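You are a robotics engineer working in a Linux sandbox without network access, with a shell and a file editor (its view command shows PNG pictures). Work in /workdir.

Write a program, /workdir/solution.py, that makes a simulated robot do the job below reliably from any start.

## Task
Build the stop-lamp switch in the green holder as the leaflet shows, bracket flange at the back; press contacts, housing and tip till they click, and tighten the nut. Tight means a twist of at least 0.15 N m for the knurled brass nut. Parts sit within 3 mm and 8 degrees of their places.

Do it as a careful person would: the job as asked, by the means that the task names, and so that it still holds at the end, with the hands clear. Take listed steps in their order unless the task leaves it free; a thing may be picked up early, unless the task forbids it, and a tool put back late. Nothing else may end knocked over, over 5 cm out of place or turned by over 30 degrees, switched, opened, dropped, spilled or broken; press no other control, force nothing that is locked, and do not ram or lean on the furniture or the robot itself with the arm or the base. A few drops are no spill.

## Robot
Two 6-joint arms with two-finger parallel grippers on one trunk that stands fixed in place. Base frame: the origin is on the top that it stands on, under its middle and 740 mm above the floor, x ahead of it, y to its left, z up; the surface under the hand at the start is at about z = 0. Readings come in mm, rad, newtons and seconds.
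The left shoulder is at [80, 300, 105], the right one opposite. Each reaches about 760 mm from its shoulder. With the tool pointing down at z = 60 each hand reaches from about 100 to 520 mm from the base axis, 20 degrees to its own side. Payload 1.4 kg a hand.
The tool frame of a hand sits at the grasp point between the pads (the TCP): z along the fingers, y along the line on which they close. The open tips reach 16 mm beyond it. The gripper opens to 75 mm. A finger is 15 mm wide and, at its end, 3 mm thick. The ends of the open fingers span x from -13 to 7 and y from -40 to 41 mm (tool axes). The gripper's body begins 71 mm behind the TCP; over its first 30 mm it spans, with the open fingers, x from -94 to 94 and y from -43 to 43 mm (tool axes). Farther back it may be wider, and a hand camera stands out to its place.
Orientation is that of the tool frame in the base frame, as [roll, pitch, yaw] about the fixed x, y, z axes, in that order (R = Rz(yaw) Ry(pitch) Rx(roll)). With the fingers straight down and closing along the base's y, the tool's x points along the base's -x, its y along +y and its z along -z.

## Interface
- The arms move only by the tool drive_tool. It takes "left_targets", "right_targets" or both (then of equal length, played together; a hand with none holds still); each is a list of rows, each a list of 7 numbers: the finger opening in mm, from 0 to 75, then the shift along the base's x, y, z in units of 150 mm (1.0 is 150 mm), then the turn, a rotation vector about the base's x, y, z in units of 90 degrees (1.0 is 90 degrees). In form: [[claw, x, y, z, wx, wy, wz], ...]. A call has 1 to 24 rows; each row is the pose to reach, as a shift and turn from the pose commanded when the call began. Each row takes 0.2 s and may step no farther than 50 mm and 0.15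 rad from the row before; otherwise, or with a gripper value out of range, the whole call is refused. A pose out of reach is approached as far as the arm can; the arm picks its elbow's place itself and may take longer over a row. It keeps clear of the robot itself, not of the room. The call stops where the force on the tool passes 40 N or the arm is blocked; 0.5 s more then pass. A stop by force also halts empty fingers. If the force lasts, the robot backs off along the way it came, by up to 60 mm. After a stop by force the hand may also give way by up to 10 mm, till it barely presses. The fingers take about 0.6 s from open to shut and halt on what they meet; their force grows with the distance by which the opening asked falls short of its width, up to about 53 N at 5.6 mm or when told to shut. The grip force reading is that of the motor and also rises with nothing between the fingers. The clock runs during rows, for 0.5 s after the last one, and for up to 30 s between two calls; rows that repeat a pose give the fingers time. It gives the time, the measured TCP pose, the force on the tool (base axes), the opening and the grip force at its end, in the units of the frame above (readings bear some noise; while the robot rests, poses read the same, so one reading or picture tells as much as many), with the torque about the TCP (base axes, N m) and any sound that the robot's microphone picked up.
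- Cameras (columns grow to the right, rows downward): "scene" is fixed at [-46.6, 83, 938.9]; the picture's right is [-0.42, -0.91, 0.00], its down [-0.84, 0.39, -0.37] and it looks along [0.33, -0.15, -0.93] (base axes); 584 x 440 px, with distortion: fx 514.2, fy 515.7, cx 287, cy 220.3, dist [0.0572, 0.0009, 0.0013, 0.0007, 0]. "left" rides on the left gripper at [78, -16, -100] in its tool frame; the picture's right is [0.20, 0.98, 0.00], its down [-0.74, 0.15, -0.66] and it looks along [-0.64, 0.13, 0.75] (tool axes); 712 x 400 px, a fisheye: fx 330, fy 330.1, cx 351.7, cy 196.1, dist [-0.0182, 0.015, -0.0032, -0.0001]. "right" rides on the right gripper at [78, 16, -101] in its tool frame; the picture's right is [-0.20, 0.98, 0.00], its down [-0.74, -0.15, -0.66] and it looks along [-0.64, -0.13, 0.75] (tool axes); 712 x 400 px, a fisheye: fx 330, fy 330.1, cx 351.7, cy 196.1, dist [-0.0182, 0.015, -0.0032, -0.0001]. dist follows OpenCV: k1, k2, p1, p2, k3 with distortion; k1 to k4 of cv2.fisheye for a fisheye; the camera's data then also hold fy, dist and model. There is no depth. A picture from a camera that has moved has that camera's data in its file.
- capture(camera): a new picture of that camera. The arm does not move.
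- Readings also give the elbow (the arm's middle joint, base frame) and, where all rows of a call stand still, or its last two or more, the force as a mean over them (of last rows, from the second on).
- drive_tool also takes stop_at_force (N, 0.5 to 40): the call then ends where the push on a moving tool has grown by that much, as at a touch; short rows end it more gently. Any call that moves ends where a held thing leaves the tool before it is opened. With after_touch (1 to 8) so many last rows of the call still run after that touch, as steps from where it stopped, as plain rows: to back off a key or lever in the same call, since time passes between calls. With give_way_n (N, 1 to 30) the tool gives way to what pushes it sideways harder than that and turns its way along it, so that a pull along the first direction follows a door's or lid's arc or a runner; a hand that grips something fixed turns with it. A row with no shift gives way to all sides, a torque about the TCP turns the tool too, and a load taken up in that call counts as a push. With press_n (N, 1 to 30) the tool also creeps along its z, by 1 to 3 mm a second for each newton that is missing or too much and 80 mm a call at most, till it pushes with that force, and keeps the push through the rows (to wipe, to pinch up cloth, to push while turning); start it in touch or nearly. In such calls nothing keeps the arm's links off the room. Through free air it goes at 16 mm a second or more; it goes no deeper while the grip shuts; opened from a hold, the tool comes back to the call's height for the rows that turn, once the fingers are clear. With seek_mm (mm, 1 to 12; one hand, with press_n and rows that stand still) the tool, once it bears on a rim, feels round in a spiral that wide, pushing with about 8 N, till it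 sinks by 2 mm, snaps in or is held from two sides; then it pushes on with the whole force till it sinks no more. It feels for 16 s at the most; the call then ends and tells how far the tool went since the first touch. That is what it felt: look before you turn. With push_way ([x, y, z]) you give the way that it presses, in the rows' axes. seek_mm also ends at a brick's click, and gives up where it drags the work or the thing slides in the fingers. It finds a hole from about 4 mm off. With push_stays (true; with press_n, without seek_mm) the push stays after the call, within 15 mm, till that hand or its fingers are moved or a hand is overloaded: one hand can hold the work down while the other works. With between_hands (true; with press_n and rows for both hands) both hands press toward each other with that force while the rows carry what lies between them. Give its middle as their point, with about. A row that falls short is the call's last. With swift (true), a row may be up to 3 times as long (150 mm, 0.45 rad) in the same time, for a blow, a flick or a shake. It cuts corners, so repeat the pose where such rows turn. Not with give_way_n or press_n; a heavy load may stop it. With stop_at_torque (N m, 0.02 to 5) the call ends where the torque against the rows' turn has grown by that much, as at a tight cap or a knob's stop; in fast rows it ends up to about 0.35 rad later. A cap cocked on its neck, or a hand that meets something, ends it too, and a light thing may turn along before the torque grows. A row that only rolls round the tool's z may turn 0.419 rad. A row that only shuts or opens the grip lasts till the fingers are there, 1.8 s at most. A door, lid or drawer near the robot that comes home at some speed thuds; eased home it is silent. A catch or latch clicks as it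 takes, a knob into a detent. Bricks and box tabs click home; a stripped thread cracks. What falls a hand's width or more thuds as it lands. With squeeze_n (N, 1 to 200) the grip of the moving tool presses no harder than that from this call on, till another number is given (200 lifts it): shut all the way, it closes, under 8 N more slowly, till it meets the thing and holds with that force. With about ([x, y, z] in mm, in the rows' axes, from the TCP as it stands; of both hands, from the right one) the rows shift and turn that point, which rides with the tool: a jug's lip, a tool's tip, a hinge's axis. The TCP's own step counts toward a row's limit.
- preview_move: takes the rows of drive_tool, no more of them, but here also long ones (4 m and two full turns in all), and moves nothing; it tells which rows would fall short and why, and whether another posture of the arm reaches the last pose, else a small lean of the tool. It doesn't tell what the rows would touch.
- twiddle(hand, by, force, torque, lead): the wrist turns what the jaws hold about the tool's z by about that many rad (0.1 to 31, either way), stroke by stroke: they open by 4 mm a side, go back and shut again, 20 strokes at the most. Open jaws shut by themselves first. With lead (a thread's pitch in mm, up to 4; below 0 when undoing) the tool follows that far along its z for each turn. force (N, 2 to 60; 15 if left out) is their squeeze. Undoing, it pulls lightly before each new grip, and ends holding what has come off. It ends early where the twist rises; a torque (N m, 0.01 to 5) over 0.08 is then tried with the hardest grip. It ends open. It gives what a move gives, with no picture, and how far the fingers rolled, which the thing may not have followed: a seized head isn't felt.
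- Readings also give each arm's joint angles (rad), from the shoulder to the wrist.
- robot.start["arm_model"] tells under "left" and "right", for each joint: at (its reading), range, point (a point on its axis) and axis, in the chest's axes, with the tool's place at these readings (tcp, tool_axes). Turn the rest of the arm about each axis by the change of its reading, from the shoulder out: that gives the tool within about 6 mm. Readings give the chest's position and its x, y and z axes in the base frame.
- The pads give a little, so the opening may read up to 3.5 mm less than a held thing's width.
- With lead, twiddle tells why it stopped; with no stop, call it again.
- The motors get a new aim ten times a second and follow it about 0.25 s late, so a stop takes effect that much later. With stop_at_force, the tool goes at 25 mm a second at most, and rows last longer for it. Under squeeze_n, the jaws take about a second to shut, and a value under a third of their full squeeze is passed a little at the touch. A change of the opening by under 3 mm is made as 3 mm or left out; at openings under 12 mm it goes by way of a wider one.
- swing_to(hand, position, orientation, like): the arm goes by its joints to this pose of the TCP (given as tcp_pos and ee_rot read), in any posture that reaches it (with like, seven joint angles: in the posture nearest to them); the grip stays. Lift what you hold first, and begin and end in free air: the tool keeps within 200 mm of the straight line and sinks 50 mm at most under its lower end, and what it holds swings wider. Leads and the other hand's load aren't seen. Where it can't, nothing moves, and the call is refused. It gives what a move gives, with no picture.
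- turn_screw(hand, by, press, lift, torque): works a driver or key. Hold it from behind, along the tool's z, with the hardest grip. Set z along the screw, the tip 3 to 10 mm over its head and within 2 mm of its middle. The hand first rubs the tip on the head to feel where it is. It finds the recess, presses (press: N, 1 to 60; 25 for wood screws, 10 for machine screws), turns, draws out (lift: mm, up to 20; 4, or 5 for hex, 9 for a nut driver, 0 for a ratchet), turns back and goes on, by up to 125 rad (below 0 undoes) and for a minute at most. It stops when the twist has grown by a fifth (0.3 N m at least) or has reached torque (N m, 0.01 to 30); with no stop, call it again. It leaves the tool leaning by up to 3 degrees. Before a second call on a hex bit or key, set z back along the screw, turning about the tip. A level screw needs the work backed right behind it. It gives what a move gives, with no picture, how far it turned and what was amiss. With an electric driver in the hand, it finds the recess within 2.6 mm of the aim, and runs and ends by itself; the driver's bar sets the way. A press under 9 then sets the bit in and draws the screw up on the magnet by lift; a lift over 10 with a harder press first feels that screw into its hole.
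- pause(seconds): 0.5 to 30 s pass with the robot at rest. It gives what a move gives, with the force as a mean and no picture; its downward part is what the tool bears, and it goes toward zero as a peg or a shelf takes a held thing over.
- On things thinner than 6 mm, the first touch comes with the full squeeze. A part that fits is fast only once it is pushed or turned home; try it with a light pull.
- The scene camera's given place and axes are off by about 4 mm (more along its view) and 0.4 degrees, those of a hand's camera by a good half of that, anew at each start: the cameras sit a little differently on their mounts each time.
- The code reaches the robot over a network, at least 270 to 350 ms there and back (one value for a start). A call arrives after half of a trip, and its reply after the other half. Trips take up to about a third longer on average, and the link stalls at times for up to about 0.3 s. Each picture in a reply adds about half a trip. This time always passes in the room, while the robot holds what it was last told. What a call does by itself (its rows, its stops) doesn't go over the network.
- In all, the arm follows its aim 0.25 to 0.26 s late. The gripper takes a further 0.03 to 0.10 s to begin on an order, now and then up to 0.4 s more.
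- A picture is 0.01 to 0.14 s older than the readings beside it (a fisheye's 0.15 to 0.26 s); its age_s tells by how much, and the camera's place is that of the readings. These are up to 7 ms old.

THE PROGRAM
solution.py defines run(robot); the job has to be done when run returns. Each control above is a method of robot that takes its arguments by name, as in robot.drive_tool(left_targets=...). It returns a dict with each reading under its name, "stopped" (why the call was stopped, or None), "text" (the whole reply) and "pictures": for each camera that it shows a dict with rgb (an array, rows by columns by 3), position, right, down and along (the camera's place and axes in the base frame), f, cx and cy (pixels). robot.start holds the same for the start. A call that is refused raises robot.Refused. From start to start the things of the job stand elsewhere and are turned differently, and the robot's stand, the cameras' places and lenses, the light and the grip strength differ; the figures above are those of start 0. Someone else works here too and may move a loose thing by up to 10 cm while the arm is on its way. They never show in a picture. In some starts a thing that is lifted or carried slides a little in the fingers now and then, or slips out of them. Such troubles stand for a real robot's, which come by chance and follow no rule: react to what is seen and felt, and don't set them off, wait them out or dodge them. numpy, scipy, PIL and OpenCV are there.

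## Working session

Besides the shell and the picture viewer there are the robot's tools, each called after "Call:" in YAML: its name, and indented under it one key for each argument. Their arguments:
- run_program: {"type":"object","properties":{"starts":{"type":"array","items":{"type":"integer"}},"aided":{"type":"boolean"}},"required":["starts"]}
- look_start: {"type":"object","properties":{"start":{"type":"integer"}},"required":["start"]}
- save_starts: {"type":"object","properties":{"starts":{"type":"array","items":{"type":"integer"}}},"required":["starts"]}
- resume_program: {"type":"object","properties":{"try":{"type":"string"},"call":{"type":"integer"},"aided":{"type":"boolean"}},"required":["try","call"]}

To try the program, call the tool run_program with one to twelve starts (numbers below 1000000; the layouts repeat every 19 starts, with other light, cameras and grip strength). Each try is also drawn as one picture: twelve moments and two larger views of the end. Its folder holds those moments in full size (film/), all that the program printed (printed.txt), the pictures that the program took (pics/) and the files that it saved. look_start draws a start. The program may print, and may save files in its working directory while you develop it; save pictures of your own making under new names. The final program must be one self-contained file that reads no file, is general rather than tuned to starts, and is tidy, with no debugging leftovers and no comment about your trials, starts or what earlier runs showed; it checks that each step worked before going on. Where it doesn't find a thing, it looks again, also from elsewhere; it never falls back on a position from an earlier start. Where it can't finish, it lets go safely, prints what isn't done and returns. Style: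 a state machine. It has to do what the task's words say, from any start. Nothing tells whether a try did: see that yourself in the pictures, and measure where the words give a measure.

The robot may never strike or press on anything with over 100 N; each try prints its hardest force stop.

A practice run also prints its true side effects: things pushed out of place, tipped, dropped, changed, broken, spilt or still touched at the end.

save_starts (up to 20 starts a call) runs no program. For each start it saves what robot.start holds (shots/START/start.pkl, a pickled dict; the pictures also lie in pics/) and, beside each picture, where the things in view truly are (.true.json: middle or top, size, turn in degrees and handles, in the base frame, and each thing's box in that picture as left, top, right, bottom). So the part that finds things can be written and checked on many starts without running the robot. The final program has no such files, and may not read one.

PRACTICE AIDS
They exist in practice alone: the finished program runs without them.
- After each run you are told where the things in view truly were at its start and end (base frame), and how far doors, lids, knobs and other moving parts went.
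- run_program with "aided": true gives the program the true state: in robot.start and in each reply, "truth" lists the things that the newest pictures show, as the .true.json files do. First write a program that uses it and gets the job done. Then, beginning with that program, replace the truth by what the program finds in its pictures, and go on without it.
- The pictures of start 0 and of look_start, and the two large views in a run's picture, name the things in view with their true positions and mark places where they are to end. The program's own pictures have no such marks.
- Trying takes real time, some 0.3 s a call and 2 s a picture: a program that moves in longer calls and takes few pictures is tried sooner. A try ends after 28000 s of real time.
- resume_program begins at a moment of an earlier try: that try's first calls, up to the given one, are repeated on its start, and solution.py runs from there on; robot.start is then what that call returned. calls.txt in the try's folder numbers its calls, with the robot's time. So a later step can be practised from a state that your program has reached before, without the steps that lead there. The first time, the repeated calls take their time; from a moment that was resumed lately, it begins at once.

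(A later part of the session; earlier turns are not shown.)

```bash
cd /workdir && cat src/f_find.py; cat mc.py
```

```text
# ---------------------------------------------------------------------------- finding things

def lying_flat(shift, yaw):
    """Firmness of a pose that may slide and turn on the table."""
    return stiffness([shift, shift, 0.05], [0.001, 0.001, yaw])


def blobs(view, tint, height, smallest, largest):
    """Places of the patches of a colour whose area, in mm^2 at that height, is in a range."""
    mask = np.uint8(view.tint(tint) > 0.5)
    _, _, stats, centres = cv2.connectedComponentsWithStats(mask)
    found = []
    for area, pixel in zip(stats[1:, 4], centres[1:]):
        if area >= 3 and view.ray(pixel)[2] < -0.35:
            point = view.at_height(pixel, height)
            if smallest <= area * (norm(point - view.eye) / view.focal[0]) ** 2 <= largest:
                found.append(point)
    return found


def holder_candidates(view):
    """Poses of the holder that the scene picture allows, the likeliest first."""
    fits = []
    for point in blobs(view, "green", 20, 400, 4500):
        if not 120 < point[0] < 520 or abs(point[1]) > 450:
            continue
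        place = pose(point * [1, 1, 0])
        pixel = view.project(place[:3, 3])
        search = Search(view, pixel, 12, span_in(view, HOLDER, place))
        tries = [(*search.peak(search.edge_scores(HOLDER, place @ spun(Z, yaw))), yaw)
                 for yaw in np.arange(-45, 46, 5) * DEG]
        score, shift, yaw = max(tries, key=lambda t: t[0])
        start = pose(view.at_height(pixel + shift, 0), turn(Z * yaw))
        fit = fit_thing([view], HOLDER, start, lying_flat(5, 0.1), reaches=NARROW)
        fits.append((score + fit.agreement, fit.pose))
    return sorted(fits, key=lambda f: -f[0])


def register(bench, view, names=("holder", "rack", "stand"), rough=False):
    """Fits a hand camera's pose to the fixtures in its picture; False if they don't show."""
    others = [thing for name, thing in bench.things.items() if name not in names] + bench.loads()
    fixtures = [bench.things[name] for name in names if name in bench.things]
    counts = [len(view.seen_edges(*thing, others)[0]) * (norm(thing[1][:3, 3] - view.eye) < 330)
              for thing in fixtures]
    if sum(counts) < 70 and not rough:
        return False
    clearest = fixtures[int(np.argmax(counts))]
    fixtures = [thing for thing, count in zip(fixtures, counts) if count or rough]
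    prior, fits = view.pose, []
    for depth, radius in ((0, 56), (-7, 56), (7, 56)) if rough else ((0, 0), (0, 16), (-3, 16), (3, 16)):
        view.pose = shifted(prior, depth * unit(clearest[1][:3, 3] - prior[:3, 3]))
        if radius:
            aim_camera(view, *clearest, radius, np.arange(-8, 9, 2) * DEG if rough else (0,))
        firmness = stiffness(12, 0.06) if rough else stiffness(2, 0.01)
        fits.append(fit_camera(view, fixtures, firmness, others, prior=None if rough else prior))
        if fits[-1].agreement > 0.78:
            break
    fit = max(fits, key=lambda f: f.agreement)
    view.registered = fit.agreement > 0.55 and fit.count > 70
    view.pose = fit.pose if view.registered else prior
    if fit.agreement < 0.72 or norm(gap(fit.pose, prior)[:3]) > 2.2: note("register", view.arm.side, len(fits), round(fit.agreement, 2), fit.count, show(gap(fit.pose, prior)))  # dev
    if view.registered:
        view.arm.learn(view, fit.information)
    return view.registered


def colour_of(bench, view, kind, name):
    """Where a picture has the kind's colour, where it is open, and where known things have it too."""
    known = [thing for key, thing in bench.things.items() if key != name]
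    trunk = cv2.dilate(view.mask([thing for thing in known if thing[0] in (MAST, FOOT)]), np.ones((11, 11), np.uint8))
    opened = np.float32(1 - (cv2.dilate(view.mask(view.hands()) | trunk, np.ones((7, 7), np.uint8)) | view.blind))
    alike = view.mask(known, tint=kind.tint)
    if kind.tint == "white":
        alike |= view.mask(known, tint="grey")
    alike = np.float32(cv2.dilate(alike, np.ones((3, 3), np.uint8)))
    return view.tint(kind.tint) * opened * (1 - alike), opened, alike


def seeds(bench, view, kind, name):
    """Places, at the height of the kind's middle, where a picture shows a patch that may be it."""
    colour = colour_of(bench, view, kind, name)[0]
    mask = cv2.morphologyEx(np.uint8(colour > 0.45), cv2.MORPH_CLOSE, np.ones((3, 3), np.uint8))
    _, _, stats, centres = cv2.connectedComponentsWithStats(mask)
    height, found = carry(kind.rests[0], kind.centre)[2], []
    for area, pixel in zip(stats[1:, 4], centres[1:]):
        if area < 6 or view.ray(pixel)[2] > -0.5:
            continue
        point = view.at_height(pixel, height)
        share = area / (view.scale_at(point) * kind.size) ** 2
        near = 10 < point[0] < bench.holder[0, 3] + 230 and -420 < point[1] - bench.holder[1, 3] < 350
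        if 0.035 < share < 1.6 and near and not bench.floor.beyond[bench.floor.cell(point)]:
            found.append(point)
    return found


def view_merit(view, kind, point):
    """How well a picture shows a thing at a place: large, from above and uncovered."""
    ring = point + kind.size / 2 * np.array([[0, 0, 0], [1, 0, 0], [-1, 0, 0], [0, 1, 0], [0, -1, 0]])
    free = view.shows(view.project(ring), 6) & ~view.hidden(ring, (), 2)
    steep = -unit(point - view.eye)[2]
    return view.scale_at(point) * free[0] * free.mean() ** 3 * min(1, 1.4 * steep) ** 2


class Finder:
    """Tries poses of one thing on the part of a picture around a point."""

    def __init__(self, bench, view, kind, name, point, radius):
        self.bench, self.view, self.kind, self.name = bench, view, kind, name
        self.pixel, scale = view.project(point), view.scale_at(point)
        self.search = Search(view, self.pixel, radius * scale + 2, 0.75 * kind.size * scale + 12)
        colour, opened, self.alike = colour_of(bench, view, kind, name)
        self.colour, self.opened = self.search.cut(colour), self.search.cut(opened * (1 - self.alike))
        self.others = bench.near(point, 90, skip=(name,))

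    def fill(self, place):
        return self.search.fill_scores(self.kind.shape, place, self.kind.tint, self.colour, self.opened)

    def slide(self, place):
        """The best score of a pose slid over its level, and that pose."""
        score, shift = self.search.peak(self.search.edge_scores(self.kind.shape, place) + 0.6 * self.fill(place))
        middle = carry(place, self.kind.centre)
        return score, shifted(place, self.view.at_height(self.view.project(middle) + shift, middle[2]) - middle)

    def judge(self, place):
        """Fits a pose to the edges; its score from 0 to 1 and the fitted pose."""
        firmness = stiffness([3, 3, 0.03], self.kind.play(place, 0.001), pivot=place[:3, :3] @ self.kind.centre)
        place = fit_thing([self.view], self.kind.shape, place, firmness, self.others, (4, 3, 2.2, 1.6, 1.6)).pose
        return self.score(place), place

    def score(self, place):
        """How well a pose explains the picture, from 0 to 1."""
        middle = carry(place, self.kind.centre)
        shift = np.round(self.view.project(middle) - self.pixel).astype(int).clip(-self.search.radius, self.search.radius)
        centred = shifted(place, self.view.at_depth(self.view.project(middle) - shift, middle) - middle)
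        fill = self.fill(centred)[shift[1] + self.search.radius, shift[0] + self.search.radius]
        outline = self.view.mask([(self.kind.shape, place)])
        share = 0.45 * (1 - (outline * self.alike).sum() / (outline.sum() + 1))
        score = (0.55 * self.own_edges(place) + share * fill) / (0.6 + 0.89 * share)
        housed = any(norm(carry(home, self.kind.centre) - middle) < 9 for home in homes(self.bench, self.kind))
        inside = 0 if housed else -self.bench.distance(carry(place, self.kind.shape.skin(3)), (self.name,), 0)
        return float(score * min(1, 0.3 + self.setting(outline)) * np.clip(1.2 - 0.2 * inside, 0.4, 1))

    def own_edges(self, place):
        """The share of a pose's edges that the picture shows, other than those of known things."""
        view = self.view
        points, tangents = view.seen_edges(self.kind.shape, place, self.others)
        if len(points) < 4:
            return 0.0
        pixels, normals, _ = view.outline(place, points, tangents)
        offsets, contrast = view.find_edges(pixels, normals, 1.6)
        shown = ((contrast - 3) / 9).clip(0, 1) * (np.abs(offsets) < 0.8)
        known, across = self.known_edges
        apart = pixels[:, None] - known
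        beside = (np.abs((apart * across).sum(axis=2)) < 1.3) & (np.linalg.norm(apart, axis=2) < 3.5)
        explained = (beside & (np.abs(normals @ across.T) > 0.95)).any(axis=1)
        return shown[~explained].sum() / max(25, len(points) - 0.5 * explained.sum())

    def known_edges(self):
        """Pixels and normals of the edges of the things round about."""
        found = [(np.zeros((0, 2)),) * 2]
        for thing in self.others:
            points, tangents = self.view.seen_edges(*thing, [other for other in self.others if other[1] is not thing[1]])
            found += [self.view.outline(thing[1], points, tangents)[:2]] if len(points) else []
        return [np.vstack(column) for column in zip(*found)]

    def setting(self, outline):
        """How much of what lies round an outline is table, or known things."""
        view = self.view
        ring = cv2.dilate(outline, np.ones((15, 15), np.uint8)) > cv2.dilate(outline, np.ones((5, 5), np.uint8))
        known = cv2.dilate(view.mask(self.others + view.hands()), np.ones((5, 5), np.uint8)) | view.blind
        return np.maximum(view.tint("table"), known)[ring].sum() / (ring.sum() + 1)

    def refind(self, place):
        return self.judge(self.slide(place)[1])

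    def best(self, rests, levels=None):
        """The best of all turns of some rests, on the table or on a fixture."""
        tries = []
        for rest in rests:
            height = carry(rest, self.kind.centre)[2]
            for level in self.levels(height) if levels is None else levels:
                foot = self.view.at_height(self.pixel, level + height) - height * Z
                tries += [self.slide(pose(foot, turn(Z * yaw)) @ rest) for yaw in self.kind.yaws(rest)]
        tries.sort(key=lambda t: -t[0])
        return max((self.judge(place) for _, place in tries[:4]), key=lambda t: t[0])

    def levels(self, height):
        levels = {0.0}
        for level in (0, 8, 20):
            top = self.bench.support(self.view.at_height(self.pixel, level + height))
            if abs(top - level) < 7:
                levels.add(round(top, 1))
        return levels


def homes(bench, kind):
    """Poses on the fixtures that are made for a kind of part."""
    rack, stand = (bench.things.get(name, (None, None))[1] for name in ("rack", "stand"))
    places = {"contact": [(rack, (0, y, 6)) for y in (-42, -4, 4, 42)],
              "plunger": [(rack, (0, y, 14.9)) for y in (-37.3, 37.3)],
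              "washer": [(stand, (0, -32.3, 17))] + [(stand, (0, y, 4.9)) for y in (-12, -4, 4, 11)]}
    return [shifted(fixture, fixture[:3, :3] @ point) for key, entries in places.items() if KINDS[key] is kind
            for fixture, point in entries if fixture is not None]


def clusters(bench, views, kind, name):
    """One point for each place where the pictures show the kind's colour."""
    points = [(view_merit(view, kind, point), point) for view in views for point in seeds(bench, view, kind, name)]
    kept = []
    for merit, point in sorted(points, key=lambda p: -p[0]):
        if merit > 0.3 and all(norm(point - other) > 4 + 0.25 * kind.size for other in kept):
            kept.append(point)
    return kept


def sighting(bench, views, kind, name, point, attempt):
    """The pose that attempt(finder) gives near a point, scored in the two pictures that show it best."""
    ranked = sorted(views, key=lambda view: -view_merit(view, kind, point))[:2]
    ranked = [view for view in ranked if view_merit(view, kind, point) > 0.3]
    if not ranked:
        return 0.0, None
    score, place = attempt(Finder(bench, ranked[0], kind, name, point, 3 + 0.25 * kind.size))
    if len(ranked) > 1 and score > 0.25:
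        second = Finder(bench, ranked[1], kind, name, carry(place, kind.centre), 2.5).refind(place)[0]
        areas = [share * view.mask([(kind.shape, place)]).sum() + 1 for share, view in zip((0.6, 0.4), ranked)]
        score = np.average([score, second], weights=areas)
    return score, place


def overhang(bench, kind, name, place):
    """How far the middle of a thing lies beyond the points at which it touches the table and other things."""
    skin, middle = carry(place, kind.shape.skin(2)), carry(place, kind.centre)
    gaps = [shape.distance(carry(inverse(at), skin)) for shape, at in bench.near(middle, kind.size, (name,))]
    touching = skin[np.min(gaps + [skin[:, 2]], axis=0) < 2.2]
    if len(touching) == 0:
        return kind.size
    return max(0, -cv2.pointPolygonTest(cv2.convexHull(np.float32(touching[:, :2])), tuple(middle[:2]), True))


def leaning(bench, views, kind, name, point):
    """The best pose with any tilt that two pictures allow near a point, and its score."""
    finders = [Finder(bench, view, kind, name, point, 6 + 0.25 * kind.size) for view in views]
    downs, tries = [], []
    for index, height in enumerate(np.linspace(-0.99, 0.99, 80)):
        down = np.r_[np.sqrt(1 - height ** 2) * turn(Z * 2.4 * index)[:2, 0], height]
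        if any(angle_between(twin[:3, :3] @ down, other) < 14 * DEG for twin in kind.twins(24) for other in downs):
            continue
        downs.append(down)
        for yaw in np.arange(18) * 20 * DEG:
            rotation = turn(Z * yaw) @ turn_onto(down, -Z)
            scores, places = zip(*(finder.slide(pose(point - rotation @ kind.centre, rotation)) for finder in finders))
            middle, apart = meeting([view.eye for view in views], [carry(place, kind.centre) for place in places])
            tries.append((sum(scores) - 0.04 * apart, pose(middle - rotation @ kind.centre, rotation)))
    found = []
    for _, start in sorted(tries, key=lambda t: -t[0])[:14]:
        firmness = stiffness(2, 0.12, pivot=start[:3, :3] @ kind.centre)
        place = hunt(views, kind, start, firmness, finders[0].others).pose
        place = shifted(place, max(0, -carry(place, kind.corners)[:, 2].min()) * Z)
        score = np.mean([finder.score(place) for finder in finders])
        found.append((score - 0.025 * overhang(bench, kind, name, place), place))
    return max(found, key=lambda f: f[0])


def at_home(bench, views, kind, name, home):
    point = carry(home, kind.centre)
    broadside = [view for view in views if not kind.shape.sheets or abs(unit(point - view.eye) @ home[:3, 1]) > 0.2]
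    return sighting(bench, broadside or views, kind, name, point, lambda finder: finder.refind(home))


def candidates(bench, views, kind, name, rests, levels=None):
    return [sighting(bench, views, kind, name, point, lambda finder: finder.best(rests, levels))
            for point in clusters(bench, views, kind, name)]


def locate_fixture(bench, views, name):
    """The pose of the rack or the stand that best fits all pictures of it, or None."""
    kind, fits = KINDS[name], []
    for score, place in sorted(candidates(bench, views, kind, name, [pose()], [0.0]), key=lambda f: -f[0])[:4]:
        if score > 0.5:
            place = pose(place[:3, 3] * [1, 1, 0], turn(Z * heading(place[:3, 0])))
            near = [view for view in views if view.registered and view_merit(view, kind, place[:3, 3]) > 0.4]
            if near:
                clearest = max(near, key=lambda view: view_merit(view, kind, place[:3, 3]))
                place = Finder(bench, clearest, kind, name, carry(place, kind.centre), 9).slide(place)[1]
                fits.append(fit_thing(near, kind.shape, place, lying_flat(4, 0.05), bench.near(place[:3, 3], 150)))
    note("fixture", name, [(round(f.agreement, 2), f.count, show_pose(bench, f.pose)) for f in fits])  # dev
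    fit = max(fits, key=lambda f: f.agreement, default=None)
    return fit.pose if fit is not None and fit.agreement > 0.45 else None


def locate(bench, views, kind, name, rests):
    """The (score, pose) pairs that the pictures offer for a part, the best first."""
    twins = [place[:3, 3] for key, (shape, place) in bench.things.items() if key != name and shape is kind.shape]

    def ranked(found):
        return sorted((f for f in found if f[0] > 0 and all(norm(f[1][:3, 3] - twin) > 8 for twin in twins)),
                      key=lambda f: -f[0])

    found = ranked(at_home(bench, views, kind, name, home) for home in homes(bench, kind))
    if not found or found[0][0] < 0.62:
        found = ranked(found + candidates(bench, views, kind, name, rests))
    note("locate", name, len(found), [(round(s, 2), show_pose(bench, p)) for s, p in found[:3]])  # dev
    return found
"""planner Monte Carlo: mc.py part n [runs]"""
from dev import *
import dev
dev.note=lambda *a: (print("     ",*a) if "-vv" in sys.argv else None)
part=sys.argv[1]; n=int(sys.argv[2]); rng=np.random.default_rng(int(sys.argv[3]) if len(sys.argv)>3 else 0)
cks=[sorted(glob.glob(r+'/ck/*_%s_plan.pkl'%part.replace(' ','')))[:1] for r in sorted(glob.glob('runs/02[14-9]_start*')+glob.glob('runs/0[3-9]*_start*'))]
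cks=[c[0] for c in cks if c]
import collections; tally=collections.Counter()
for i in range(n):
    ck=cks[i%len(cks)]; job=load(ck,Stub())['job']; b=job.bench; step=job.step; [a.true.limits.__setitem__((2,0),0.7) for a in (b.left,b.right)]; kind=step.kind
    b.shunned=[]; b.ruled_out=[]; job.leads={s.name:[] for s in STEPS}; src=b.things.pop(step.name)[1][:3,3]
    r=rng.integers(len(kind.rests))
    while True:
        s=rng.uniform(); p=(src*s+b.holder[:3,3]*(1-s)+rng.normal(size=3)*40)*[1,1,0]
        place=pose(p,turn(Z*rng.uniform(0,7)))@kind.rests[r]; sk=carry(place,kind.shape.skin(2))
        if b.distance(sk)>0.3 and b.floor.distance(sk).min()>0: break
    start=place; b.put(step.name,kind.shape,place); gapn=b.distance(sk,(step.name,)); way=[]; t=time.time()
    for k in range(5):
        try: job.plan()
        except Trouble as e: way.append('FAIL'); break
        way.append('%s%.0f>%.0f%s'%(job.hold.arm.side[0],np.arccos(min(1,-job.hold.tool[2,2]))/DEG,np.arccos(min(1,-job.goal.tool[2,2]))/DEG,'!' if job.goal.site.final else ''))
        if job.goal.site.final: break
        b.put(step.name,kind.shape,(job.goal.site.tips_to or job.goal.site).place); way[-1]+="t"*bool(job.goal.site.tips_to)
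    ok=way[-1].endswith('!'); tally[(int(r),len(way) if ok else 'F')]+=1
    if not ok or len(way)>2 or '-v' in sys.argv: print(ck.split('/')[1],'rest',r,show_pose(b,start),'gap%.0f'%gapn,way,'%.0fs'%(time.time()-t))
print(part,[round(float(kind.steadiness(r)),2) for r in kind.rests],sorted(tally.items(),key=str))
```

```bash
cd /workdir && cat src/d_arm.py
```

```text
# ---------------------------------------------------------------------------- arms

JOINTS = [0, 1, 3, 4, 5, 6]
FINGERS_DOWN = np.diag([-1.0, 1, -1])
POSE_WEIGHT = np.array([1, 1, 1, 150, 150, 150])


class Stopped(Exception):
    """The robot ended a move early."""


class Chain:
    """An arm's kinematics, as the robot reads them or with their errors.

    The errors are the joints' zeros, the sag of three joints, the tool's seat and the base's place.
    """

    SPREAD = np.array([0.03] + [0.035] * 5 + [0.008] * 3 + [1.0, 1.0, 2.0] + [0.005] * 3 + [8.0] * 2)

    def __init__(self, start, side):
        model = start["arm_model"][side]
        chest = np.array(start["chest position"], float).round()
        self.home = np.array(model["at"])[JOINTS]
        self.limits = np.array(model["range"])[JOINTS]
        self.points = np.array(model["point"])[JOINTS] + chest
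        self.axes = unit(np.array(model["axis"])[JOINTS])
        self.tool = pose(model["tcp"] + chest,
                         Rotation.from_matrix(np.array(model["tool_axes"]).T).as_matrix())
        self.errors = None

    def links(self, joints):
        """The tool's pose, and each joint's axis and a point on it."""
        rotation, shift, axes, points = np.eye(3), np.zeros(3), [], []
        for axis, point, angle in zip(self.axes, self.points, joints - self.home):
            axes.append(rotation @ axis)
            points.append(rotation @ point + shift)
            rotation = rotation @ turn(axis * angle)
            shift = points[-1] - rotation @ point
        return pose(shift, rotation) @ self.tool, np.array(axes), np.array(points)

    def plain(self, joints):
        tool, axes, points = self.links(joints)
        return tool, np.vstack([np.cross(axes, tool[:3, 3] - points).T, axes.T])

    def actual(self, joints):
        """The angles at which the joints truly stand."""
        sag = self.errors[6:9] * self.plain(joints)[1][2, 1:4] / 300
        return joints + self.errors[:6] + np.r_[0, sag, 0, 0]

    def forward(self, joints):
        """The tool's pose and its Jacobian."""
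        if self.errors is None:
            return self.plain(joints)
        tool, jacobian = self.plain(self.actual(joints))
        tool = tool @ pose(self.errors[9:12], turn(self.errors[12:15]))
        return shifted(tool, np.r_[self.errors[15:], 0]), jacobian

    def guess(self, tool):
        """Joint angles from the arm's build, good enough to start from."""
        base, shoulder, elbow, wrist, cross, flange = self.points
        centre = np.r_[flange[:2], cross[2]]
        aim = carry(tool @ inverse(self.tool), centre) - base
        swing = heading(aim)
        local = turn(-Z * swing) @ tool[:3, :3] @ self.tool[:3, :3].T
        pitch = np.arctan2(local[0, 2], local[2, 2])
        roll, spin = -np.arcsin(np.clip(local[1, 2], -1, 1)), np.arctan2(local[1, 0], local[1, 1])
        aim = np.array([norm(aim[:2]), 0, aim[2]]) + base - shoulder - turn(Y * pitch) @ (centre - wrist)
        aim, upper, fore = aim[::2], (elbow - shoulder)[::2], (wrist - elbow)[::2]
        a, b = norm(upper), norm(fore)
        bend = np.arccos(np.clip((aim @ aim - a * a - b * b) / (2 * a * b), -1, 1))
        first = heading(upper) - heading(aim) - np.arctan2(b * np.sin(bend), a + b * np.cos(bend))
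        second = bend - heading(upper) + heading(fore)
        signs = np.sign((self.axes * [Z, Y, Y, Y, X, Z]).sum(axis=1))
        return self.home + signs * [swing, first, second, wrap(pitch - first - second), roll, spin]

    def solve(self, tool, joints=None):
        """The joint angles for a tool pose, limits aside; None where there are none."""
        joints = self.guess(tool) if joints is None else joints
        for _ in range(10):
            reached, jacobian = self.forward(joints)
            miss = gap(tool, reached) * POSE_WEIGHT
            if np.abs(miss).max() < 0.02:
                return joints
            weighted = jacobian * POSE_WEIGHT[:, None]
            step = np.linalg.solve(weighted.T @ weighted + 4 * np.eye(6), weighted.T @ miss)
            joints = joints + step * min(1, 0.4 / np.abs(step).max())
        return None

    def room(self, joints):
        """How far the joints are from their nearest limit."""
        if joints is None:
            return -1.0
        return float(min((joints - self.limits[:, 0]).min(), (self.limits[:, 1] - joints).min()))


class Arm:
    """One arm: where its hand truly is, what it was last told, and its moves."""

    FRICTION = np.array([1, 4, 2.5, 6.5, 7.5, 8]) * 1e-3
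    MOST_LAG = np.array([25, 35, 40, 45, 40, 45]) * 1e-3
    JOINT_STIFFNESS = np.array([300, 420, 280, 15, 15, 15]) * 1e3
    READ_NOISE = 1.5e-3
    MARGIN = 0.04
    LEAST_BEND = 0.7

    def __init__(self, robot, side):
        self.robot, self.side, self.reply = robot, side, robot.start
        self.sign = 1 if side == "right" else -1
        self.told, self.true = Chain(robot.start, side), Chain(robot.start, side)
        self.true.errors = np.zeros(len(Chain.SPREAD))
        self.true.limits[2, 0] = self.LEAST_BEND
        self.base = self.told.points[0]
        self.palm = palm_shape(self.sign)
        lens = np.array([[-0.2031, -0.7385, -0.643], [0.9792, -0.1533, -0.1332], [0, -0.6565, 0.7543]])
        if side == "left":
            lens = np.diag([1, -1, 1]) @ lens @ np.diag([-1, 1, 1])
        self.mount = pose([78.2, 16.2 * self.sign, -98.5], Rotation.from_matrix(lens).as_matrix())
        self.read = self.told.home.copy()
        self.command = self.read.copy()
        self.bias, self.way, self.jitter = np.zeros((3, 6))
        self.grip, self.opening = 75.0, 75.0
        self.sightings, self.sounds = [], ""

    @property
    def joints(self):
        return self.read + self.bias

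    @property
    def tool(self):
        return self.true.forward(self.joints)[0]

    @property
    def force(self):
        return np.array(self.reply[self.side + "_contact_force"], float)

    @property
    def twist(self):
        """The torque about the vertical that the tool meets."""
        return float(self.reply[self.side + "_wrist_torque"][2])

    def solids(self, tool=None, opening=None):
        tool = self.tool if tool is None else tool
        places = finger_places(self.opening if opening is None else opening)
        return [(FINGER, tool @ place) for place in places] + [(self.palm, tool)]

    def balls(self, joints):
        """Centres of the balls, with BALL_RADII, that cover the links from the shoulder to the wrist."""
        _, axes, points = self.true.links(self.true.actual(joints))
        shoulder, elbow, wrist, cross, flange = points[1:] + np.r_[self.true.errors[15:], 0]
        ahead = unit(wrist - elbow)
        crest = elbow + 30 * ahead + 55 * np.cross(ahead, axes[2])
        shares = np.linspace(0, 1, 6)[:, None]
        return np.vstack([shoulder + shares * (elbow - shoulder), crest + shares * (wrist - crest),
                          cross, cross - 36 * self.sign * axes[4], flange])

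    def reach(self, tool, joints=None):
        """The joint angles that truly bring the tool to a pose, or None."""
        if joints is None and self.true.room(self.true.guess(tool)) < -0.2:
            return None
        joints = self.true.solve(tool, joints)
        return joints if self.true.room(joints) > self.MARGIN else None

    def attitude(self, point, spin, lean=0.0, tilt=0.0):
        """A tool orientation, told against the line from the arm's base to a point."""
        return (turn(Z * heading(point - self.base)) @ turn(-Y * lean) @ turn(X * tilt)
                @ turn(Z * spin) @ FINGERS_DOWN)

    # ------------------------------------------------------------------------ seeing

    def take(self, reply):
        self.reply = reply
        self.sounds += str(reply.get("heard") or "")
        self.opening = float(reply[self.side + "_opening"])
        angles = np.array(reply[self.side + "_joint angles"], float)[JOINTS]
        tool = pose(reply[self.side + "_tcp_pos"],
                    Rotation.from_euler("xyz", reply[self.side + "_ee_rot"]).as_matrix())
        solved = self.told.solve(tool, angles)
        self.read = angles if solved is None else (angles + solved) / 2
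        return reply

    def look(self):
        """A picture from the hand's camera, placed by the calibrated readings."""
        view = View(self.robot.capture(camera=self.side)["pictures"][self.side])
        view.arm, view.joints = self, self.read.copy()
        view.pose = self.tool @ self.mount
        view.hand = self.solids(inverse(self.mount))[:2] + [(CARRIAGE, inverse(self.mount))]
        return view

    def fit_mount(self, views):
        """Finds the camera's seat on the hand from the fingers in (view, opening) pairs."""
        def gather(place, reach, afresh):
            terms = []
            for view, opening in views:
                view.pose, view.hand = place, []
                fingers = [(FINGER, at) for at in finger_places(opening)]
                for (_, at), other in zip(fingers, fingers[::-1]):
                    world, offsets, weights, slopes, clear = edge_terms(view, at, *view.seen_edges(FINGER, at, [other]), reach)
                    terms.append((world, offsets, weights, -slopes, clear))
            return terms

        ray = unit(TIP * Z - self.mount[:3, 3])
        starts = [shifted(self.mount, depth * ray + [0, y, z])
                  for depth in (-7, 0, 7) for y in (-3, 0, 3) for z in (-4, 0, 4)]
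        fit = max((solve_pose(start, self.mount, stiffness(5, 0.003), gather, WIDE) for start in starts),
                  key=lambda fit: fit.agreement)
        self.mount = fit.pose
        return fit.agreement

    def calibrate(self):
        """Fits the chain's errors to all sightings of the fixtures."""
        for robust in (np.inf, 60, 25, 25):
            normal = np.diag(1 / Chain.SPREAD ** 2)
            pull = -normal @ self.true.errors
            for joints, camera, information in self.sightings:
                tool, jacobian = self.true.forward(joints)
                lever = np.eye(6)
                lever[:3, 3:] = np.cross(np.eye(3), camera[:3, 3] - tool[:3, 3]).T
                slopes = lever @ np.c_[jacobian, jacobian[:, 1:4] * jacobian[2, 1:4] / 300,
                                       np.kron(np.eye(2), tool[:3, :3]), np.eye(6)[:, :2]]
                play = slopes[:, :6] * self.READ_NOISE
                weight = np.linalg.inv(np.linalg.inv(information + stiffness(50, 1)) + play @ play.T
                                       + np.linalg.inv(stiffness(0.15, 0.0005)))
                miss = gap(camera, tool @ self.mount)
                weight = weight / (1 + miss @ weight @ miss / robust)
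                normal, pull = normal + slopes.T @ weight @ slopes, pull + slopes.T @ weight @ miss
            self.true.errors = self.true.errors + np.linalg.solve(normal, pull)
        self.bias = np.zeros(6)

    def learn(self, view, information):
        """Takes the hand's pose from a view whose camera was fitted to the fixtures."""
        if all(np.abs(view.joints - sighting[0]).max() > 0.1 for sighting in self.sightings):
            self.sightings.append((view.joints, view.pose, information))
            self.calibrate()
        joints = self.true.solve(view.pose @ inverse(self.mount), self.joints)
        if joints is not None and np.array_equal(view.joints, self.read):
            self.bias = joints - self.read

    def correct(self, shift):
        """Takes note that the hand is somewhat off the place where it was thought to be."""
        self.bias = self.bias + np.linalg.lstsq(self.true.forward(self.joints)[1], np.r_[shift, 0, 0, 0], rcond=1e-5)[0]

    # ------------------------------------------------------------------------ moving

    def rows(self, commands):
        origin = self.told.plain(self.command)[0]
        steps = [gap(self.told.plain(command)[0], origin) for command in commands]
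        return [[float(v) for v in (self.grip, *step[:3] / 150, *step[3:] / (np.pi / 2))] for step in steps]

    def send(self, commands, **options):
        """Plays joint commands as rows; raises Stopped if the robot ends the move early."""
        low, high = self.told.limits[:, 0] + 0.004, self.told.limits[:, 1] - 0.004
        commands = [np.clip(command, low, high) for command in commands]
        for first in range(0, len(commands), 22):
            batch = commands[first:first + 22]
            reply = self.take(self.robot.drive_tool(**{self.side + "_targets": self.rows(batch)}, **options))
            trace(self, batch)  # dev
            self.command = batch[-1]
            amiss = reply["stopped"] or next((key for key in reply if "out of reach" in key or "leant" in key), None)
            if amiss:
                self.forget_command()
                raise Stopped(amiss)

    def forget_command(self):
        self.command, self.way, self.jitter = self.read.copy(), np.zeros(6), np.zeros(6)

    def spread(self, commands, pace):
        """Fills in rows between the commands, so that no row is longer than pace."""
        rows, last = [], self.command
        for command in commands:
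            moves = np.array([self.told.plain(last + share * (command - last))[1] @ (command - last)
                              for share in (0, 0.5, 1)])
            count = int(np.ceil(max(np.linalg.norm(moves[:, :3], axis=1).max() / pace,
                                    np.linalg.norm(moves[:, 3:], axis=1).max() / 0.13,
                                    np.abs(command - last)[:3].max() / 0.1, 1e-3)))
            rows += [last + (command - last) * (i + 1) / count for i in range(count)]
            last = command
        return rows

    def travel(self, waypoints, pace=36):
        """Goes through joint waypoints in free air."""
        self.bias, self.jitter = np.zeros((2, 6))
        for a, b in zip([self.command] + waypoints, waypoints):
            self.way = np.where(np.abs(b - a) > 2 * self.FRICTION, np.sign(b - a), self.way)
        rows = self.spread(waypoints, pace)
        self.send(rows + [rows[-1]])
        if (np.abs(self.command - self.read) > self.MOST_LAG).any():
            note("anchor", self.side, ((self.command - self.read) * 1e3).round(1), self.reply["text"][-300:])  # dev
            self.forget_command()

    def line(self, tool, stride):
        """Joint waypoints along the straight line to a pose, as far as it is within reach."""
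        waypoints = [self.joints - self.jitter]
        origin = self.true.forward(waypoints[0])[0]
        step = gap(tool, origin)
        count = int(np.ceil(max(norm(step[:3]) / stride, norm(step[3:]) / 0.1, 1e-3)))
        for index in range(count):
            joints = self.true.solve(nudged(origin, step * (index + 1) / count), waypoints[-1])
            if self.true.room(joints) < 0:
                break
            waypoints.append(joints)
        return waypoints

    def glide(self, tool, trust=0.6, stride=4):
        """Goes straight to a pose near by, leading each joint across its friction where it turns.

        The arm jitters round its aim, so the next move makes up for only a share of the miss.
        """
        waypoints = self.line(tool, stride)
        rows, lead, mark = [], self.command - waypoints[0], waypoints[0]
        for joints in waypoints[1:]:
            moved = ((joints - mark) * self.way > 0) | (np.abs(joints - mark) > 0.2 * self.FRICTION)
            way = np.where(moved, np.sign(joints - mark), self.way)
            lead = lead + (way - self.way) * self.FRICTION
            self.way, mark = way, np.where(moved, joints, mark)
            rows.append(mark + lead)
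        if rows:
            rows = self.spread(rows, 45)
            self.send(rows + [rows[-1]])
            self.jitter = (1 - trust) * (self.joints - mark)

    def miss(self, tool, point):
        """How far a point that rides with the tool is from where a tool pose would put it."""
        return carry(tool, point) - carry(self.tool, point)

    def settle(self, tool, tolerance=0.7):
        """Goes to a pose again and again till the fingertips rest close to it; gives their miss."""
        held_up = 0
        for trust in (0.7, 0.5, 0.5, 0.4, 0.4, 0.4):
            miss = self.miss(tool, TIP * Z)
            held_up = held_up + 1 if miss[2] < -1.6 else 0
            if held_up > 2 or (norm(miss) < tolerance and norm(gap(tool, self.tool)[3:]) < 0.025):
                break
            self.glide(tool, trust)
            tolerance += 0.04
        return self.miss(tool, TIP * Z)

    def lower(self, tool, point, first, last, stride, trust=0.0, slack=2.15):
        """Sinks from one height above a pose to another; False where a point of the tool is held up.

        Misses are made up for only while the tool is still above the pose.
        """
        count, lag = int(np.ceil(max(0, first - last) / stride)), 0.0
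        for height in np.linspace(last, first, count + 1)[::-1]:
            aim = shifted(tool, height * Z)
            self.glide(nudged(aim, self.yielding(min(0, 0.8 - lag))), trust * (height > 0.5))
            moved(pose(carry(aim, point)), pose(carry(self.tool, point)), self.force)  # dev
            lag = -self.miss(aim, point)[2]
            if lag + 0.25 * np.clip(self.force[2], 0, 6) > slack:
                return False
        return True

    def draw(self, rise):
        """Pulls the tool straight up in short steps, for a thing in a slot; False if that holds it back."""
        start, height, lag = self.tool, 0.0, 0.0
        for _ in range(9):
            aim = shifted(start, (height + min(12, 6 + 0.5 * lag)) * Z)
            self.glide(nudged(aim, self.yielding(lag + 1.5)), 0.0)
            moved(aim, self.tool, self.force)  # dev
            height, lag = self.tool[2, 3] - start[2, 3], max(0, aim[2, 3] - self.tool[2, 3])
            if height > rise:
                return True
        self.glide(self.tool)
        return False

    def load(self, force):
        """How far the command must lead the joints for the tool to push with a force."""
        return self.true.forward(self.joints)[1][:3].T @ force / self.JOINT_STIFFNESS

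    def yielding(self, lag):
        """How far aside the aim has to lie for a tool that lags below it to pull straight up."""
        give = self.true.forward(self.joints)[1] @ self.load(Z)
        return give * [1, 1, 0, 1, 1, 1] * lag / give[2]

    def set_grip(self, opening, **options):
        self.grip = float(np.clip(opening, 0, 75))
        self.send([self.command] * 3, **options)
```

```bash
cd /workdir && cat src/a_geometry.py | sed -n 95,244p; cat dev.py | head -80; cat exp/devtail.py
```

```text
    lengths = np.linalg.lstsq(np.c_[rays[0], -rays[1]], eyes[1] - eyes[0], rcond=None)[0]
    ends = eyes + lengths[:, None] * rays
    return ends.mean(axis=0), norm(ends[0] - ends[1])


def stiffness(shift, twist, axes=np.eye(3), pivot=(0, 0, 0)):
    """Inverse covariance of a pose from its spreads along and about axes through a pivot beside it."""
    result, lever = np.zeros((6, 6)), np.eye(6)
    result[:3, :3] = axes @ np.diag(np.ones(3) / np.square(shift)) @ axes.T
    result[3:, 3:] = axes @ np.diag(np.ones(3) / np.square(twist)) @ axes.T
    lever[:3, 3:] = np.cross(np.eye(3), pivot).T
    return lever.T @ result @ lever


# ---------------------------------------------------------------------------- shapes

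class Shape:
    """Convex solids, for hiding and touching, and the edges that a camera sees on them."""

    FACETS = 16

    def __init__(self, spacing=1.2):
        self.spacing = spacing
        self.points = np.zeros((0, 3))
        self.tangents = np.zeros((0, 3))
        self.solids = []
        self.corners = []
        self.tints = []
        self.cones, self.sheets = [], []
        self.skins = {}
        self.low, self.high = np.full(3, np.inf), np.full(3, -np.inf)

    def line(self, a, b):
        a, b = np.asarray(a, float), np.asarray(b, float)
        count = max(1, int(norm(b - a) / self.spacing - 0.37))
        shares = (np.arange(count) + 1) / (count + 1)
        self.points = np.vstack([self.points, a + shares[:, None] * (b - a)])
        self.tangents = np.vstack([self.tangents, np.tile(unit(b - a), (count, 1))])
        return self

    def path(self, corners):
        for a, b in zip(corners, corners[1:]):
            self.line(a, b)
        return self

    def rim(self, dx, dy, z, at=(0, 0)):
        corners = [(at[0] + i * dx / 2, at[1] + j * dy / 2, z)
                   for i, j in ((1, 1), (-1, 1), (-1, -1), (1, -1), (1, 1))]
        return self.path(corners)

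    def ring(self, diameter, z, at=(0, 0)):
        count = max(12, int(np.pi * diameter / self.spacing + 0.37))
        angles = np.arange(count) * 2 * np.pi / count
        out = np.c_[np.cos(angles), np.sin(angles), np.zeros(count)]
        self.points = np.vstack([self.points, out * diameter / 2 + [at[0], at[1], z]])
        self.tangents = np.vstack([self.tangents, np.cross(Z, out)])
        return self

    def solid(self, corners, tint=None):
        corners = np.asarray(corners, float)
        self.solids.append(np.unique(ConvexHull(corners).equations.round(6), axis=0))
        self.corners.append(corners)
        self.tints.append(tint)
        self.low, self.high = np.minimum(self.low, corners.min(axis=0)), np.maximum(self.high, corners.max(axis=0))
        return self

    def box(self, dx, dy, z0, z1, tint=None, at=(0, 0), rims=(0, 1)):
        feet = [(at[0] + i * dx / 2, at[1] + j * dy / 2) for i in (-1, 1) for j in (-1, 1)]
        for index in rims:
            self.rim(dx, dy, (z0, z1)[index], at)
        if z1 - z0 > 2.5:
            for x, y in feet:
                self.line((x, y, z0), (x, y, z1))
        return self.solid([(x, y, z) for x, y in feet for z in (z0, z1)], tint)

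    def cone(self, d0, d1, z0, z1, tint=None, at=(0, 0), rims=(0, 1)):
        for index in rims:
            self.ring((d0, d1)[index], (z0, z1)[index], at)
        if z1 - z0 > 2.5:
            self.cones.append((np.array(at, float), d0 / 2, d1 / 2, z0, z1))
        angles = np.arange(self.FACETS) * 2 * np.pi / self.FACETS
        return self.solid([(at[0] + d / 2 * np.cos(a), at[1] + d / 2 * np.sin(a), z)
                           for d, z in ((d0, z0), (d1, z1)) for a in angles], tint)

    def sheet(self, corners, thickness):
        """The rim of a thin plate in the plane y = 0, with the plate on the right of the way."""
        self.sheets.append((Shape(self.spacing).path([(x, 0, z) for x, z in corners]), thickness))
        return self

    def edges(self, eye):
        """Edge points and tangents, with the outlines that thin and round solids show to this eye."""
        points, tangents = [self.points], [self.tangents]
        for rim, thickness in self.sheets:
            facing = (np.cross(rim.tangents, Y) * (eye - rim.points)).sum(axis=1)
            points.append(rim.points - np.outer(np.sign(facing * eye[1]), Y) * thickness / 2)
            tangents.append(rim.tangents)
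        for at, r0, r1, z0, z1 in self.cones:
            way = eye[:2] - at
            reach = (r0 + (r1 - r0) * (eye[2] - z0) / (z1 - z0)) / (norm(way) + 1e-9)
            count = max(2, int((z1 - z0) / self.spacing - 0.37))
            shares = (np.arange(count)[:, None] + 1) / (count + 1)
            for side in (-1, 1):
                angle = heading(way) + side * np.arccos(np.clip(reach, -1, 1))
                out = np.array([np.cos(angle), np.sin(angle)])
                a, b = np.r_[at + r0 * out, z0], np.r_[at + r1 * out, z1]
                points.append(a + shares * (b - a))
                tangents.append(np.tile(unit(b - a), (count, 1)))
        return np.vstack(points), np.vstack(tangents)

    def first_hits(self, starts, end, grow):
        """For each segment to a common end, the share of the way at which it enters (inf: never)."""
        result = np.full(len(starts), np.inf)
        columns = np.vstack([np.transpose(starts), np.ones(len(starts))])
        for planes in self.solids:
            height = planes @ columns
            climb = (planes @ np.r_[end, 1])[:, None] - height
            share = (grow - height) / np.where(np.abs(climb) < 1e-9, 1e-9, climb)
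            enter = np.where(climb <= -1e-9, share, 0).max(axis=0).clip(0)
            leave = np.where(climb > -1e-9, share, 1).min(axis=0).clip(None, 1)
            result = np.minimum(result, np.where(enter < leave, enter, np.inf))
        return result

    def hides(self, points, eye, grow=-0.08):
        return np.isfinite(self.first_hits(points, eye, grow))

    def skin(self, spacing):
        """Points all over the solids' surfaces, about that far apart."""
        if spacing not in self.skins:
            points = []
            for corners in self.corners:
                for a, b, c in corners[ConvexHull(corners).simplices]:
                    count = int(2 * max(norm(b - a), norm(c - a), norm(c - b)) / spacing) + 1
                    i, j = np.tril_indices(count + 1)
                    points.append(a + (np.outer(i - j, b - a) + np.outer(j, c - a)) / count)
            points = np.vstack(self.corners + points)
            _, first = np.unique(np.floor(points / spacing), axis=0, return_index=True)
            self.skins[spacing] = np.unique(np.vstack(self.corners + [points[first]]), axis=0)
        return self.skins[spacing]

    def coloured(self, tint):
        """For each solid of a colour, the points of the skin that lie on it."""
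        skin = self.skin(norm(self.high - self.low) / 16)
        columns = np.vstack([skin.T, np.ones(len(skin))])
        return [skin[(planes @ columns).max(axis=0) < 0.01]
                for planes, own in zip(self.solids, self.tints) if own == tint]

    def distance(self, points):
        """A lower bound of each point's distance from the shape, negative inside it."""
        columns = np.vstack([np.transpose(points), np.ones(len(points))])
        return np.min([(planes @ columns).max(axis=0) for planes in self.solids], axis=0)
import glob,pickle,json,sys,time
for f in sorted(glob.glob('/workdir/src/*.py'))+['/workdir/exp/devtail.py']: exec(compile(open(f).read(),f,'exec'))
from tools import grid
Dev.logname='/dev/stdout';Dev.snaps=False
def note(*a): print(*a)
def truth(n):
    T={}
    for f in glob.glob(f'/workdir/shots/{n%19}/pics/*.true.json'):
        for t in json.load(open(f))['things']: T[t['name'].split()[-1] if 'switch plunger' not in t['name'] else 'x']=t
    return T
def trace(*a): pass
def traces(path):
    f=open(path,'rb');L=[]
    while True:
        try: L.append(pickle.load(f))
        except EOFError: return L
def plot(series,w=1200,h=190,step=5):
    im=np.full((h,w,3),255,np.uint8);lo=min(np.min(s) for s,_ in series);hi=max(np.max(s) for s,_ in series)
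    Y=lambda v:h-6-(v-lo)/(hi-lo+1e-9)*(h-12)
    for g in np.arange(np.ceil(lo/step)*step,hi,step): cv2.line(im,(0,int(Y(g))),(w,int(Y(g))),(200,200,200) if g else (120,120,120),1)
    for s,c in series:
        P=np.int32(np.c_[np.linspace(6,w-6,len(s)),Y(np.array(s))]*8);cv2.polylines(im,[P],False,c,1,cv2.LINE_AA,3)
        for p in P: cv2.circle(im,tuple(map(int,p)),14,c,-1,cv2.LINE_AA,3)
    im[-1]=0;return im
def bundle(make, p0, obs, free_pose=(0.6,0.01), it=6, reaches=(3,2.5,2,1.6,1.6,1.6), sd=1.0):
    """obs: list of (views, place, others); fits params of make(params)->Shape (same point count not needed)."""
    p=np.array(p0,float); places=[o[1] for o in obs]
    for reach in reaches:
        S=make(p); rows=[];rhs=[];n=len(p);N=n+6*len(obs)
        D=[]
        for k in range(n):
            q=p.copy();q[k]+=0.01;D.append(make(q))
        ag=[]
        for j,(views,_,others) in enumerate(obs):
            T=places[j]
            for v in views:
                eye=carry(inverse(T),v.eye);P,Tn=S.edges(eye)
                dP=[]
                for Sk in D:
                    Pk=Sk.edges(eye)[0]
                    if len(Pk)!=len(P): Pk=Pk[cKDTree(Pk).query(P)[1]];dd=(Pk-P)/0.01;dd[np.linalg.norm(dd,axis=1)>2]=0
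                    else: dd=(Pk-P)/0.01
                    dP.append(dd)
                keep=~S.hides(P,eye)&v.shows(v.project(carry(T,P)))&~v.hidden(carry(T,P),others)
                if keep.sum()<4: continue
                w,off,wt,sl,cl=edge_terms(v,T,P[keep],Tn[keep],reach)
                R=np.zeros((len(w),N))
                for k in range(n): R[:,k]=((dP[k][keep]@T[:3,:3].T)*sl).sum(1)
                R[:,n+6*j:n+6*j+6]=np.c_[sl,np.cross(w-T[:3,3],sl)]
                s=np.sqrt(wt)/0.6;rows.append(R*s[:,None]);rhs.append(off*s);ag.append(np.mean(cl*(np.abs(off)<.8)))
        A=np.vstack(rows);b=np.concatenate(rhs);H=A.T@A;g=A.T@b
        H[:n,:n]+=np.eye(n)/sd**2;g[:n]-=(p-p0)/sd**2
        for j in range(len(obs)):
            F=free_pose if isinstance(free_pose,np.ndarray) else stiffness(*free_pose);s=slice(n+6*j,n+6*j+6);H[s,s]+=F;g[s]-=F@gap(places[j],obs[j][1])
        x=np.linalg.solve(H,g);p=p+x[:n];places=[nudged(T,x[n+6*j:n+6*j+6]) for j,T in enumerate(places)]
    print('params',p.round(2),'\n    sd',np.sqrt(np.diag(np.linalg.inv(H))[:n]).round(2),'agree %.2f'%np.mean(ag))
    return p,places
class Stub:
    start=None; Refused=Exception
def fingers_on(v,fing,c,half,size=450):
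    im=overlay(v,[],c,half*v.scale_at(c),size)[:size].copy(); sc=size/(2*half*v.scale_at(c)); o=v.project(c)-half*v.scale_at(c)
    for s,T in fing:
        for u in (v.project(carry(T,s.points))-o)*sc: cv2.circle(im,(int(u[0]*8),int(u[1]*8)),9,(0,255,255),-1,cv2.LINE_AA,3)
    return im
from PIL import Image
def pic(path):
    d=json.load(open(path.replace('.png','.json'))); d['rgb']=np.array(Image.open(path).convert('RGB')); return View(d)
def assembled(job,name):
    """marks all steps before name as done"""
    while job.step.name!=name:
        job.bench.put(job.step.name,job.step.kind.shape,job.seat()); job.done.append(job.todo.pop(0).name)
    job.bench.shunned=[];job.bench.ruled_out=[]
    return job


# ---- development tail (not part of the final program)
import pickle, os, sys, time, io, traceback
np.set_printoptions(precision=2, suppress=True, linewidth=200)
_log = None
class Dev: moves = []; calls = 0; n = 0; state = ""; job = None; stop = None; ck = 0; snaps = True; truth = None
def note(*a):
    global _log
    if _log is None: _log = open(Dev.logname if hasattr(Dev, "logname") else "log.txt", "a")
    if Dev.moves: m, Dev.moves = Dev.moves, []; note("moves", " ".join(m))
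    _log.write(f"[{Dev.calls}] " + " ".join(str(x) for x in a) + "\n"); _log.flush()
def moved(place, part, force):
    Dev.moves.append("%.0f:%.1f,%.1f,%.1f" % (place[2, 3], *(part[:3, 3] - place[:3, 3])) + ("(%.0fN)" % force[2] if abs(force[2]) > 3 else ""))
def show(g): return "(" + " ".join("%.1f" % v for v in g[:3]) + " | " + " ".join("%.1f" % v for v in g[3:] / DEG) + ")"
def show_pose(bench, p):
    q = inverse(bench.holder) @ p
    return "<%.1f %.1f %.1f t%.0f y%.0f>" % (*q[:3, 3], np.arccos(np.clip(q[2, 2], -1, 1)) / DEG, heading(q[:3, 0]) / DEG)
def show_hold(bench, h):
    t = h.tool
    return "{%s %s c%.1f lean%.0f cl%.0f w%.0f o%.0f d%.1f tip%s}" % (h.arm.side, show_pose(bench, h.place), h.cost, np.arccos(min(1, -t[2, 2])) / DEG, heading(t[:3, 1]) / DEG, h.grip.width, h.opening, h.drop, carry(h.grip.pose, TIP * Z).round(1))
def overlay(view, things, centre, half, size=300, others=()):
    sc = size / (2 * half); c = view.project(centre); x0, y0 = c - half
    M = np.array([[sc, 0, -x0 * sc], [0, sc, -y0 * sc]])
    o = cv2.warpAffine(view.rgb[..., ::-1], M, (size, size), flags=cv2.INTER_CUBIC); raw = o.copy()
    for s, t in things:
        p, _ = view.seen_edges(s, t, others)
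        for u in view.project(carry(t, p)) @ M[:, :2].T + M[:, 2]: cv2.circle(o, (int(u[0] * 8), int(u[1] * 8)), 7, (0, 0, 255), -1, cv2.LINE_AA, 3)
    return np.vstack([raw, o])
def view_data(v):
    return dict(rgb=v.rgb, f=v.focal[0], fy=v.focal[1], cx=v.middle[0], cy=v.middle[1], dist=v.dist, model="fisheye" if v.fisheye else "x",
                position=v.pose[:3, 3], right=v.pose[:3, 0], down=v.pose[:3, 1], along=v.pose[:3, 2])
def snap(job, views, things):
    if not Dev.snaps: return
    os.makedirs("snap", exist_ok=True); shape, place = things[0]
    c = carry(place, np.vstack(shape.corners)); mid = (c.min(0) + c.max(0)) / 2; r = max(14, 0.75 * norm(np.ptp(c, axis=0)))
    others = [t for t in job.bench.near(mid, 90) if t[0] is not shape or norm(t[1][:3, 3] - place[:3, 3]) > 8]
    name = "snap/%04d_%s_%s" % (Dev.calls, job.step.name.replace(" ", ""), Dev.state)
    cv2.imwrite(name + ".jpg", np.hstack([overlay(v, things, mid, r * v.scale_at(mid), others=others) for v in views]), [1, 90])
    dump(dict(views=views, things=dict(job.bench.things), part=things[0], held=dict(job.bench.held)), name + ".pkl")
def _registry():
    g = globals(); reg = {}
    for k, v in list(g.items()):
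        if isinstance(v, Shape) or (isinstance(v, type) and v.__module__ == Shape.__module__): reg[k] = v
    for k, K in KINDS.items():
        reg["kind " + k] = K; reg.setdefault("shape " + k, K.shape)
    for s in STEPS: reg["step " + s.name] = s
    return reg
class _P(pickle.Pickler):
    def __init__(s, f, arms=True): super().__init__(f); s.ids = {id(v): k for k, v in reversed(_registry().items())}; s.arms = arms
    def persistent_id(s, o):
        if isinstance(o, Proxy): return "robot"
        if isinstance(o, Arm) and not s.arms: return "none"
        if isinstance(o, View): return ("view", view_data(o), {k: v for k, v in o.__dict__.items() if k not in ("tints", "rgb", "blind")})
        return s.ids.get(id(o))
class _U(pickle.Unpickler):
    def persistent_load(s, k):
        if k == "robot": return s.robot
        if k == "none": return None
        if isinstance(k, tuple):
            v = View(k[1]); v.__dict__.update(k[2]); return v
        return s.reg[k]
def dump(o, path, arms=False):
    with open(path, "wb") as f: _P(f, arms).dump(o)
def load(path, robot=None):
    u = _U(open(path, "rb")); u.robot = robot; u.reg = _registry(); return u.load()
def trace(arm, batch):
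    with open("trace.pkl", "ab") as f: pickle.dump(dict(call=Dev.calls, side=arm.side, state=Dev.state, before=arm.command, batch=np.array(batch), read=arm.read, way=arm.way, reply={k: v for k, v in arm.reply.items() if k != "pictures"}), f)
def _setstate(s, d):
    for k, v in (d[1] if isinstance(d, tuple) else d).items(): setattr(s, k, v)
Hold.__setstate__ = _setstate; Site.tips_to = None
class Done(BaseException): pass
def checkpoint(job, state):
    Dev.state = state.__name__; Dev.job = job
    name = job.todo[0].name.replace(" ", "") if job.todo else "end"
    if Dev.state in ("find", "insert", "recover", "give_up", "park", "survey", "put_down", "tighten", "audit", "let_fall"): note("==", Dev.state, name, "t=%.0f cpu=%.0f mem=%.0f" % (job.bench.right.reply["t"], time.process_time(), __import__("resource").getrusage(0).ru_maxrss / 1024))
    if Dev.snaps and Dev.state not in ("run_down", "tick_off", "next_part", "release"):
        os.makedirs("ck", exist_ok=True)
        dump(dict(job=job, state=Dev.state, calls=Dev.calls), "ck/%04d_%s_%s.pkl" % (Dev.calls, name, Dev.state), True)
    if Dev.stop and Dev.stop(name, Dev.state): raise Done()
class Proxy:
    def __init__(s, robot): s.r, s.start, s.Refused = robot, robot.start, robot.Refused
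    def __getattr__(s, k):
        f = getattr(s.r, k)
        def call(**kw):
            Dev.calls += 1
            r = f(**kw)
            if r.get("stopped"): note("STOPPED", k, r["stopped"])
            extra = {a: b for a, b in r.items() if not a.startswith(("left_", "right_", "chest", "right joints", "left joints")) and a not in ("t", "text", "pictures", "stopped", "truth", "taken", "stops so far", "head pan, tilt")}
            if extra: note("EXTRA", k, extra)
            return r
        return call
def run(robot):
    cfg = {}; os.makedirs("ck", exist_ok=True)
    exec(open("/workdir/exp/cfg.py").read(), globals(), cfg)
    Dev.stop = cfg.get("stop"); p = Proxy(robot)
    try:
        if "arm_model" not in robot.start or robot.start["t"] > 0:
            d = load(cfg["resume"], p); job = d["job"]; Dev.calls = d["calls"]
            if "hook" in cfg: cfg["hook"](job)
            for a in (job.bench.right, job.bench.left): a.__dict__.setdefault("sounds", "")
            job.run(getattr(job, cfg.get("state") or d["state"]))
        else:
            job = Job(p)
            if "patch" in cfg: cfg["patch"](job)
            job.run()
    except Done: pass
    except Exception:
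        note(traceback.format_exc()); print(traceback.format_exc()[-900:])
```

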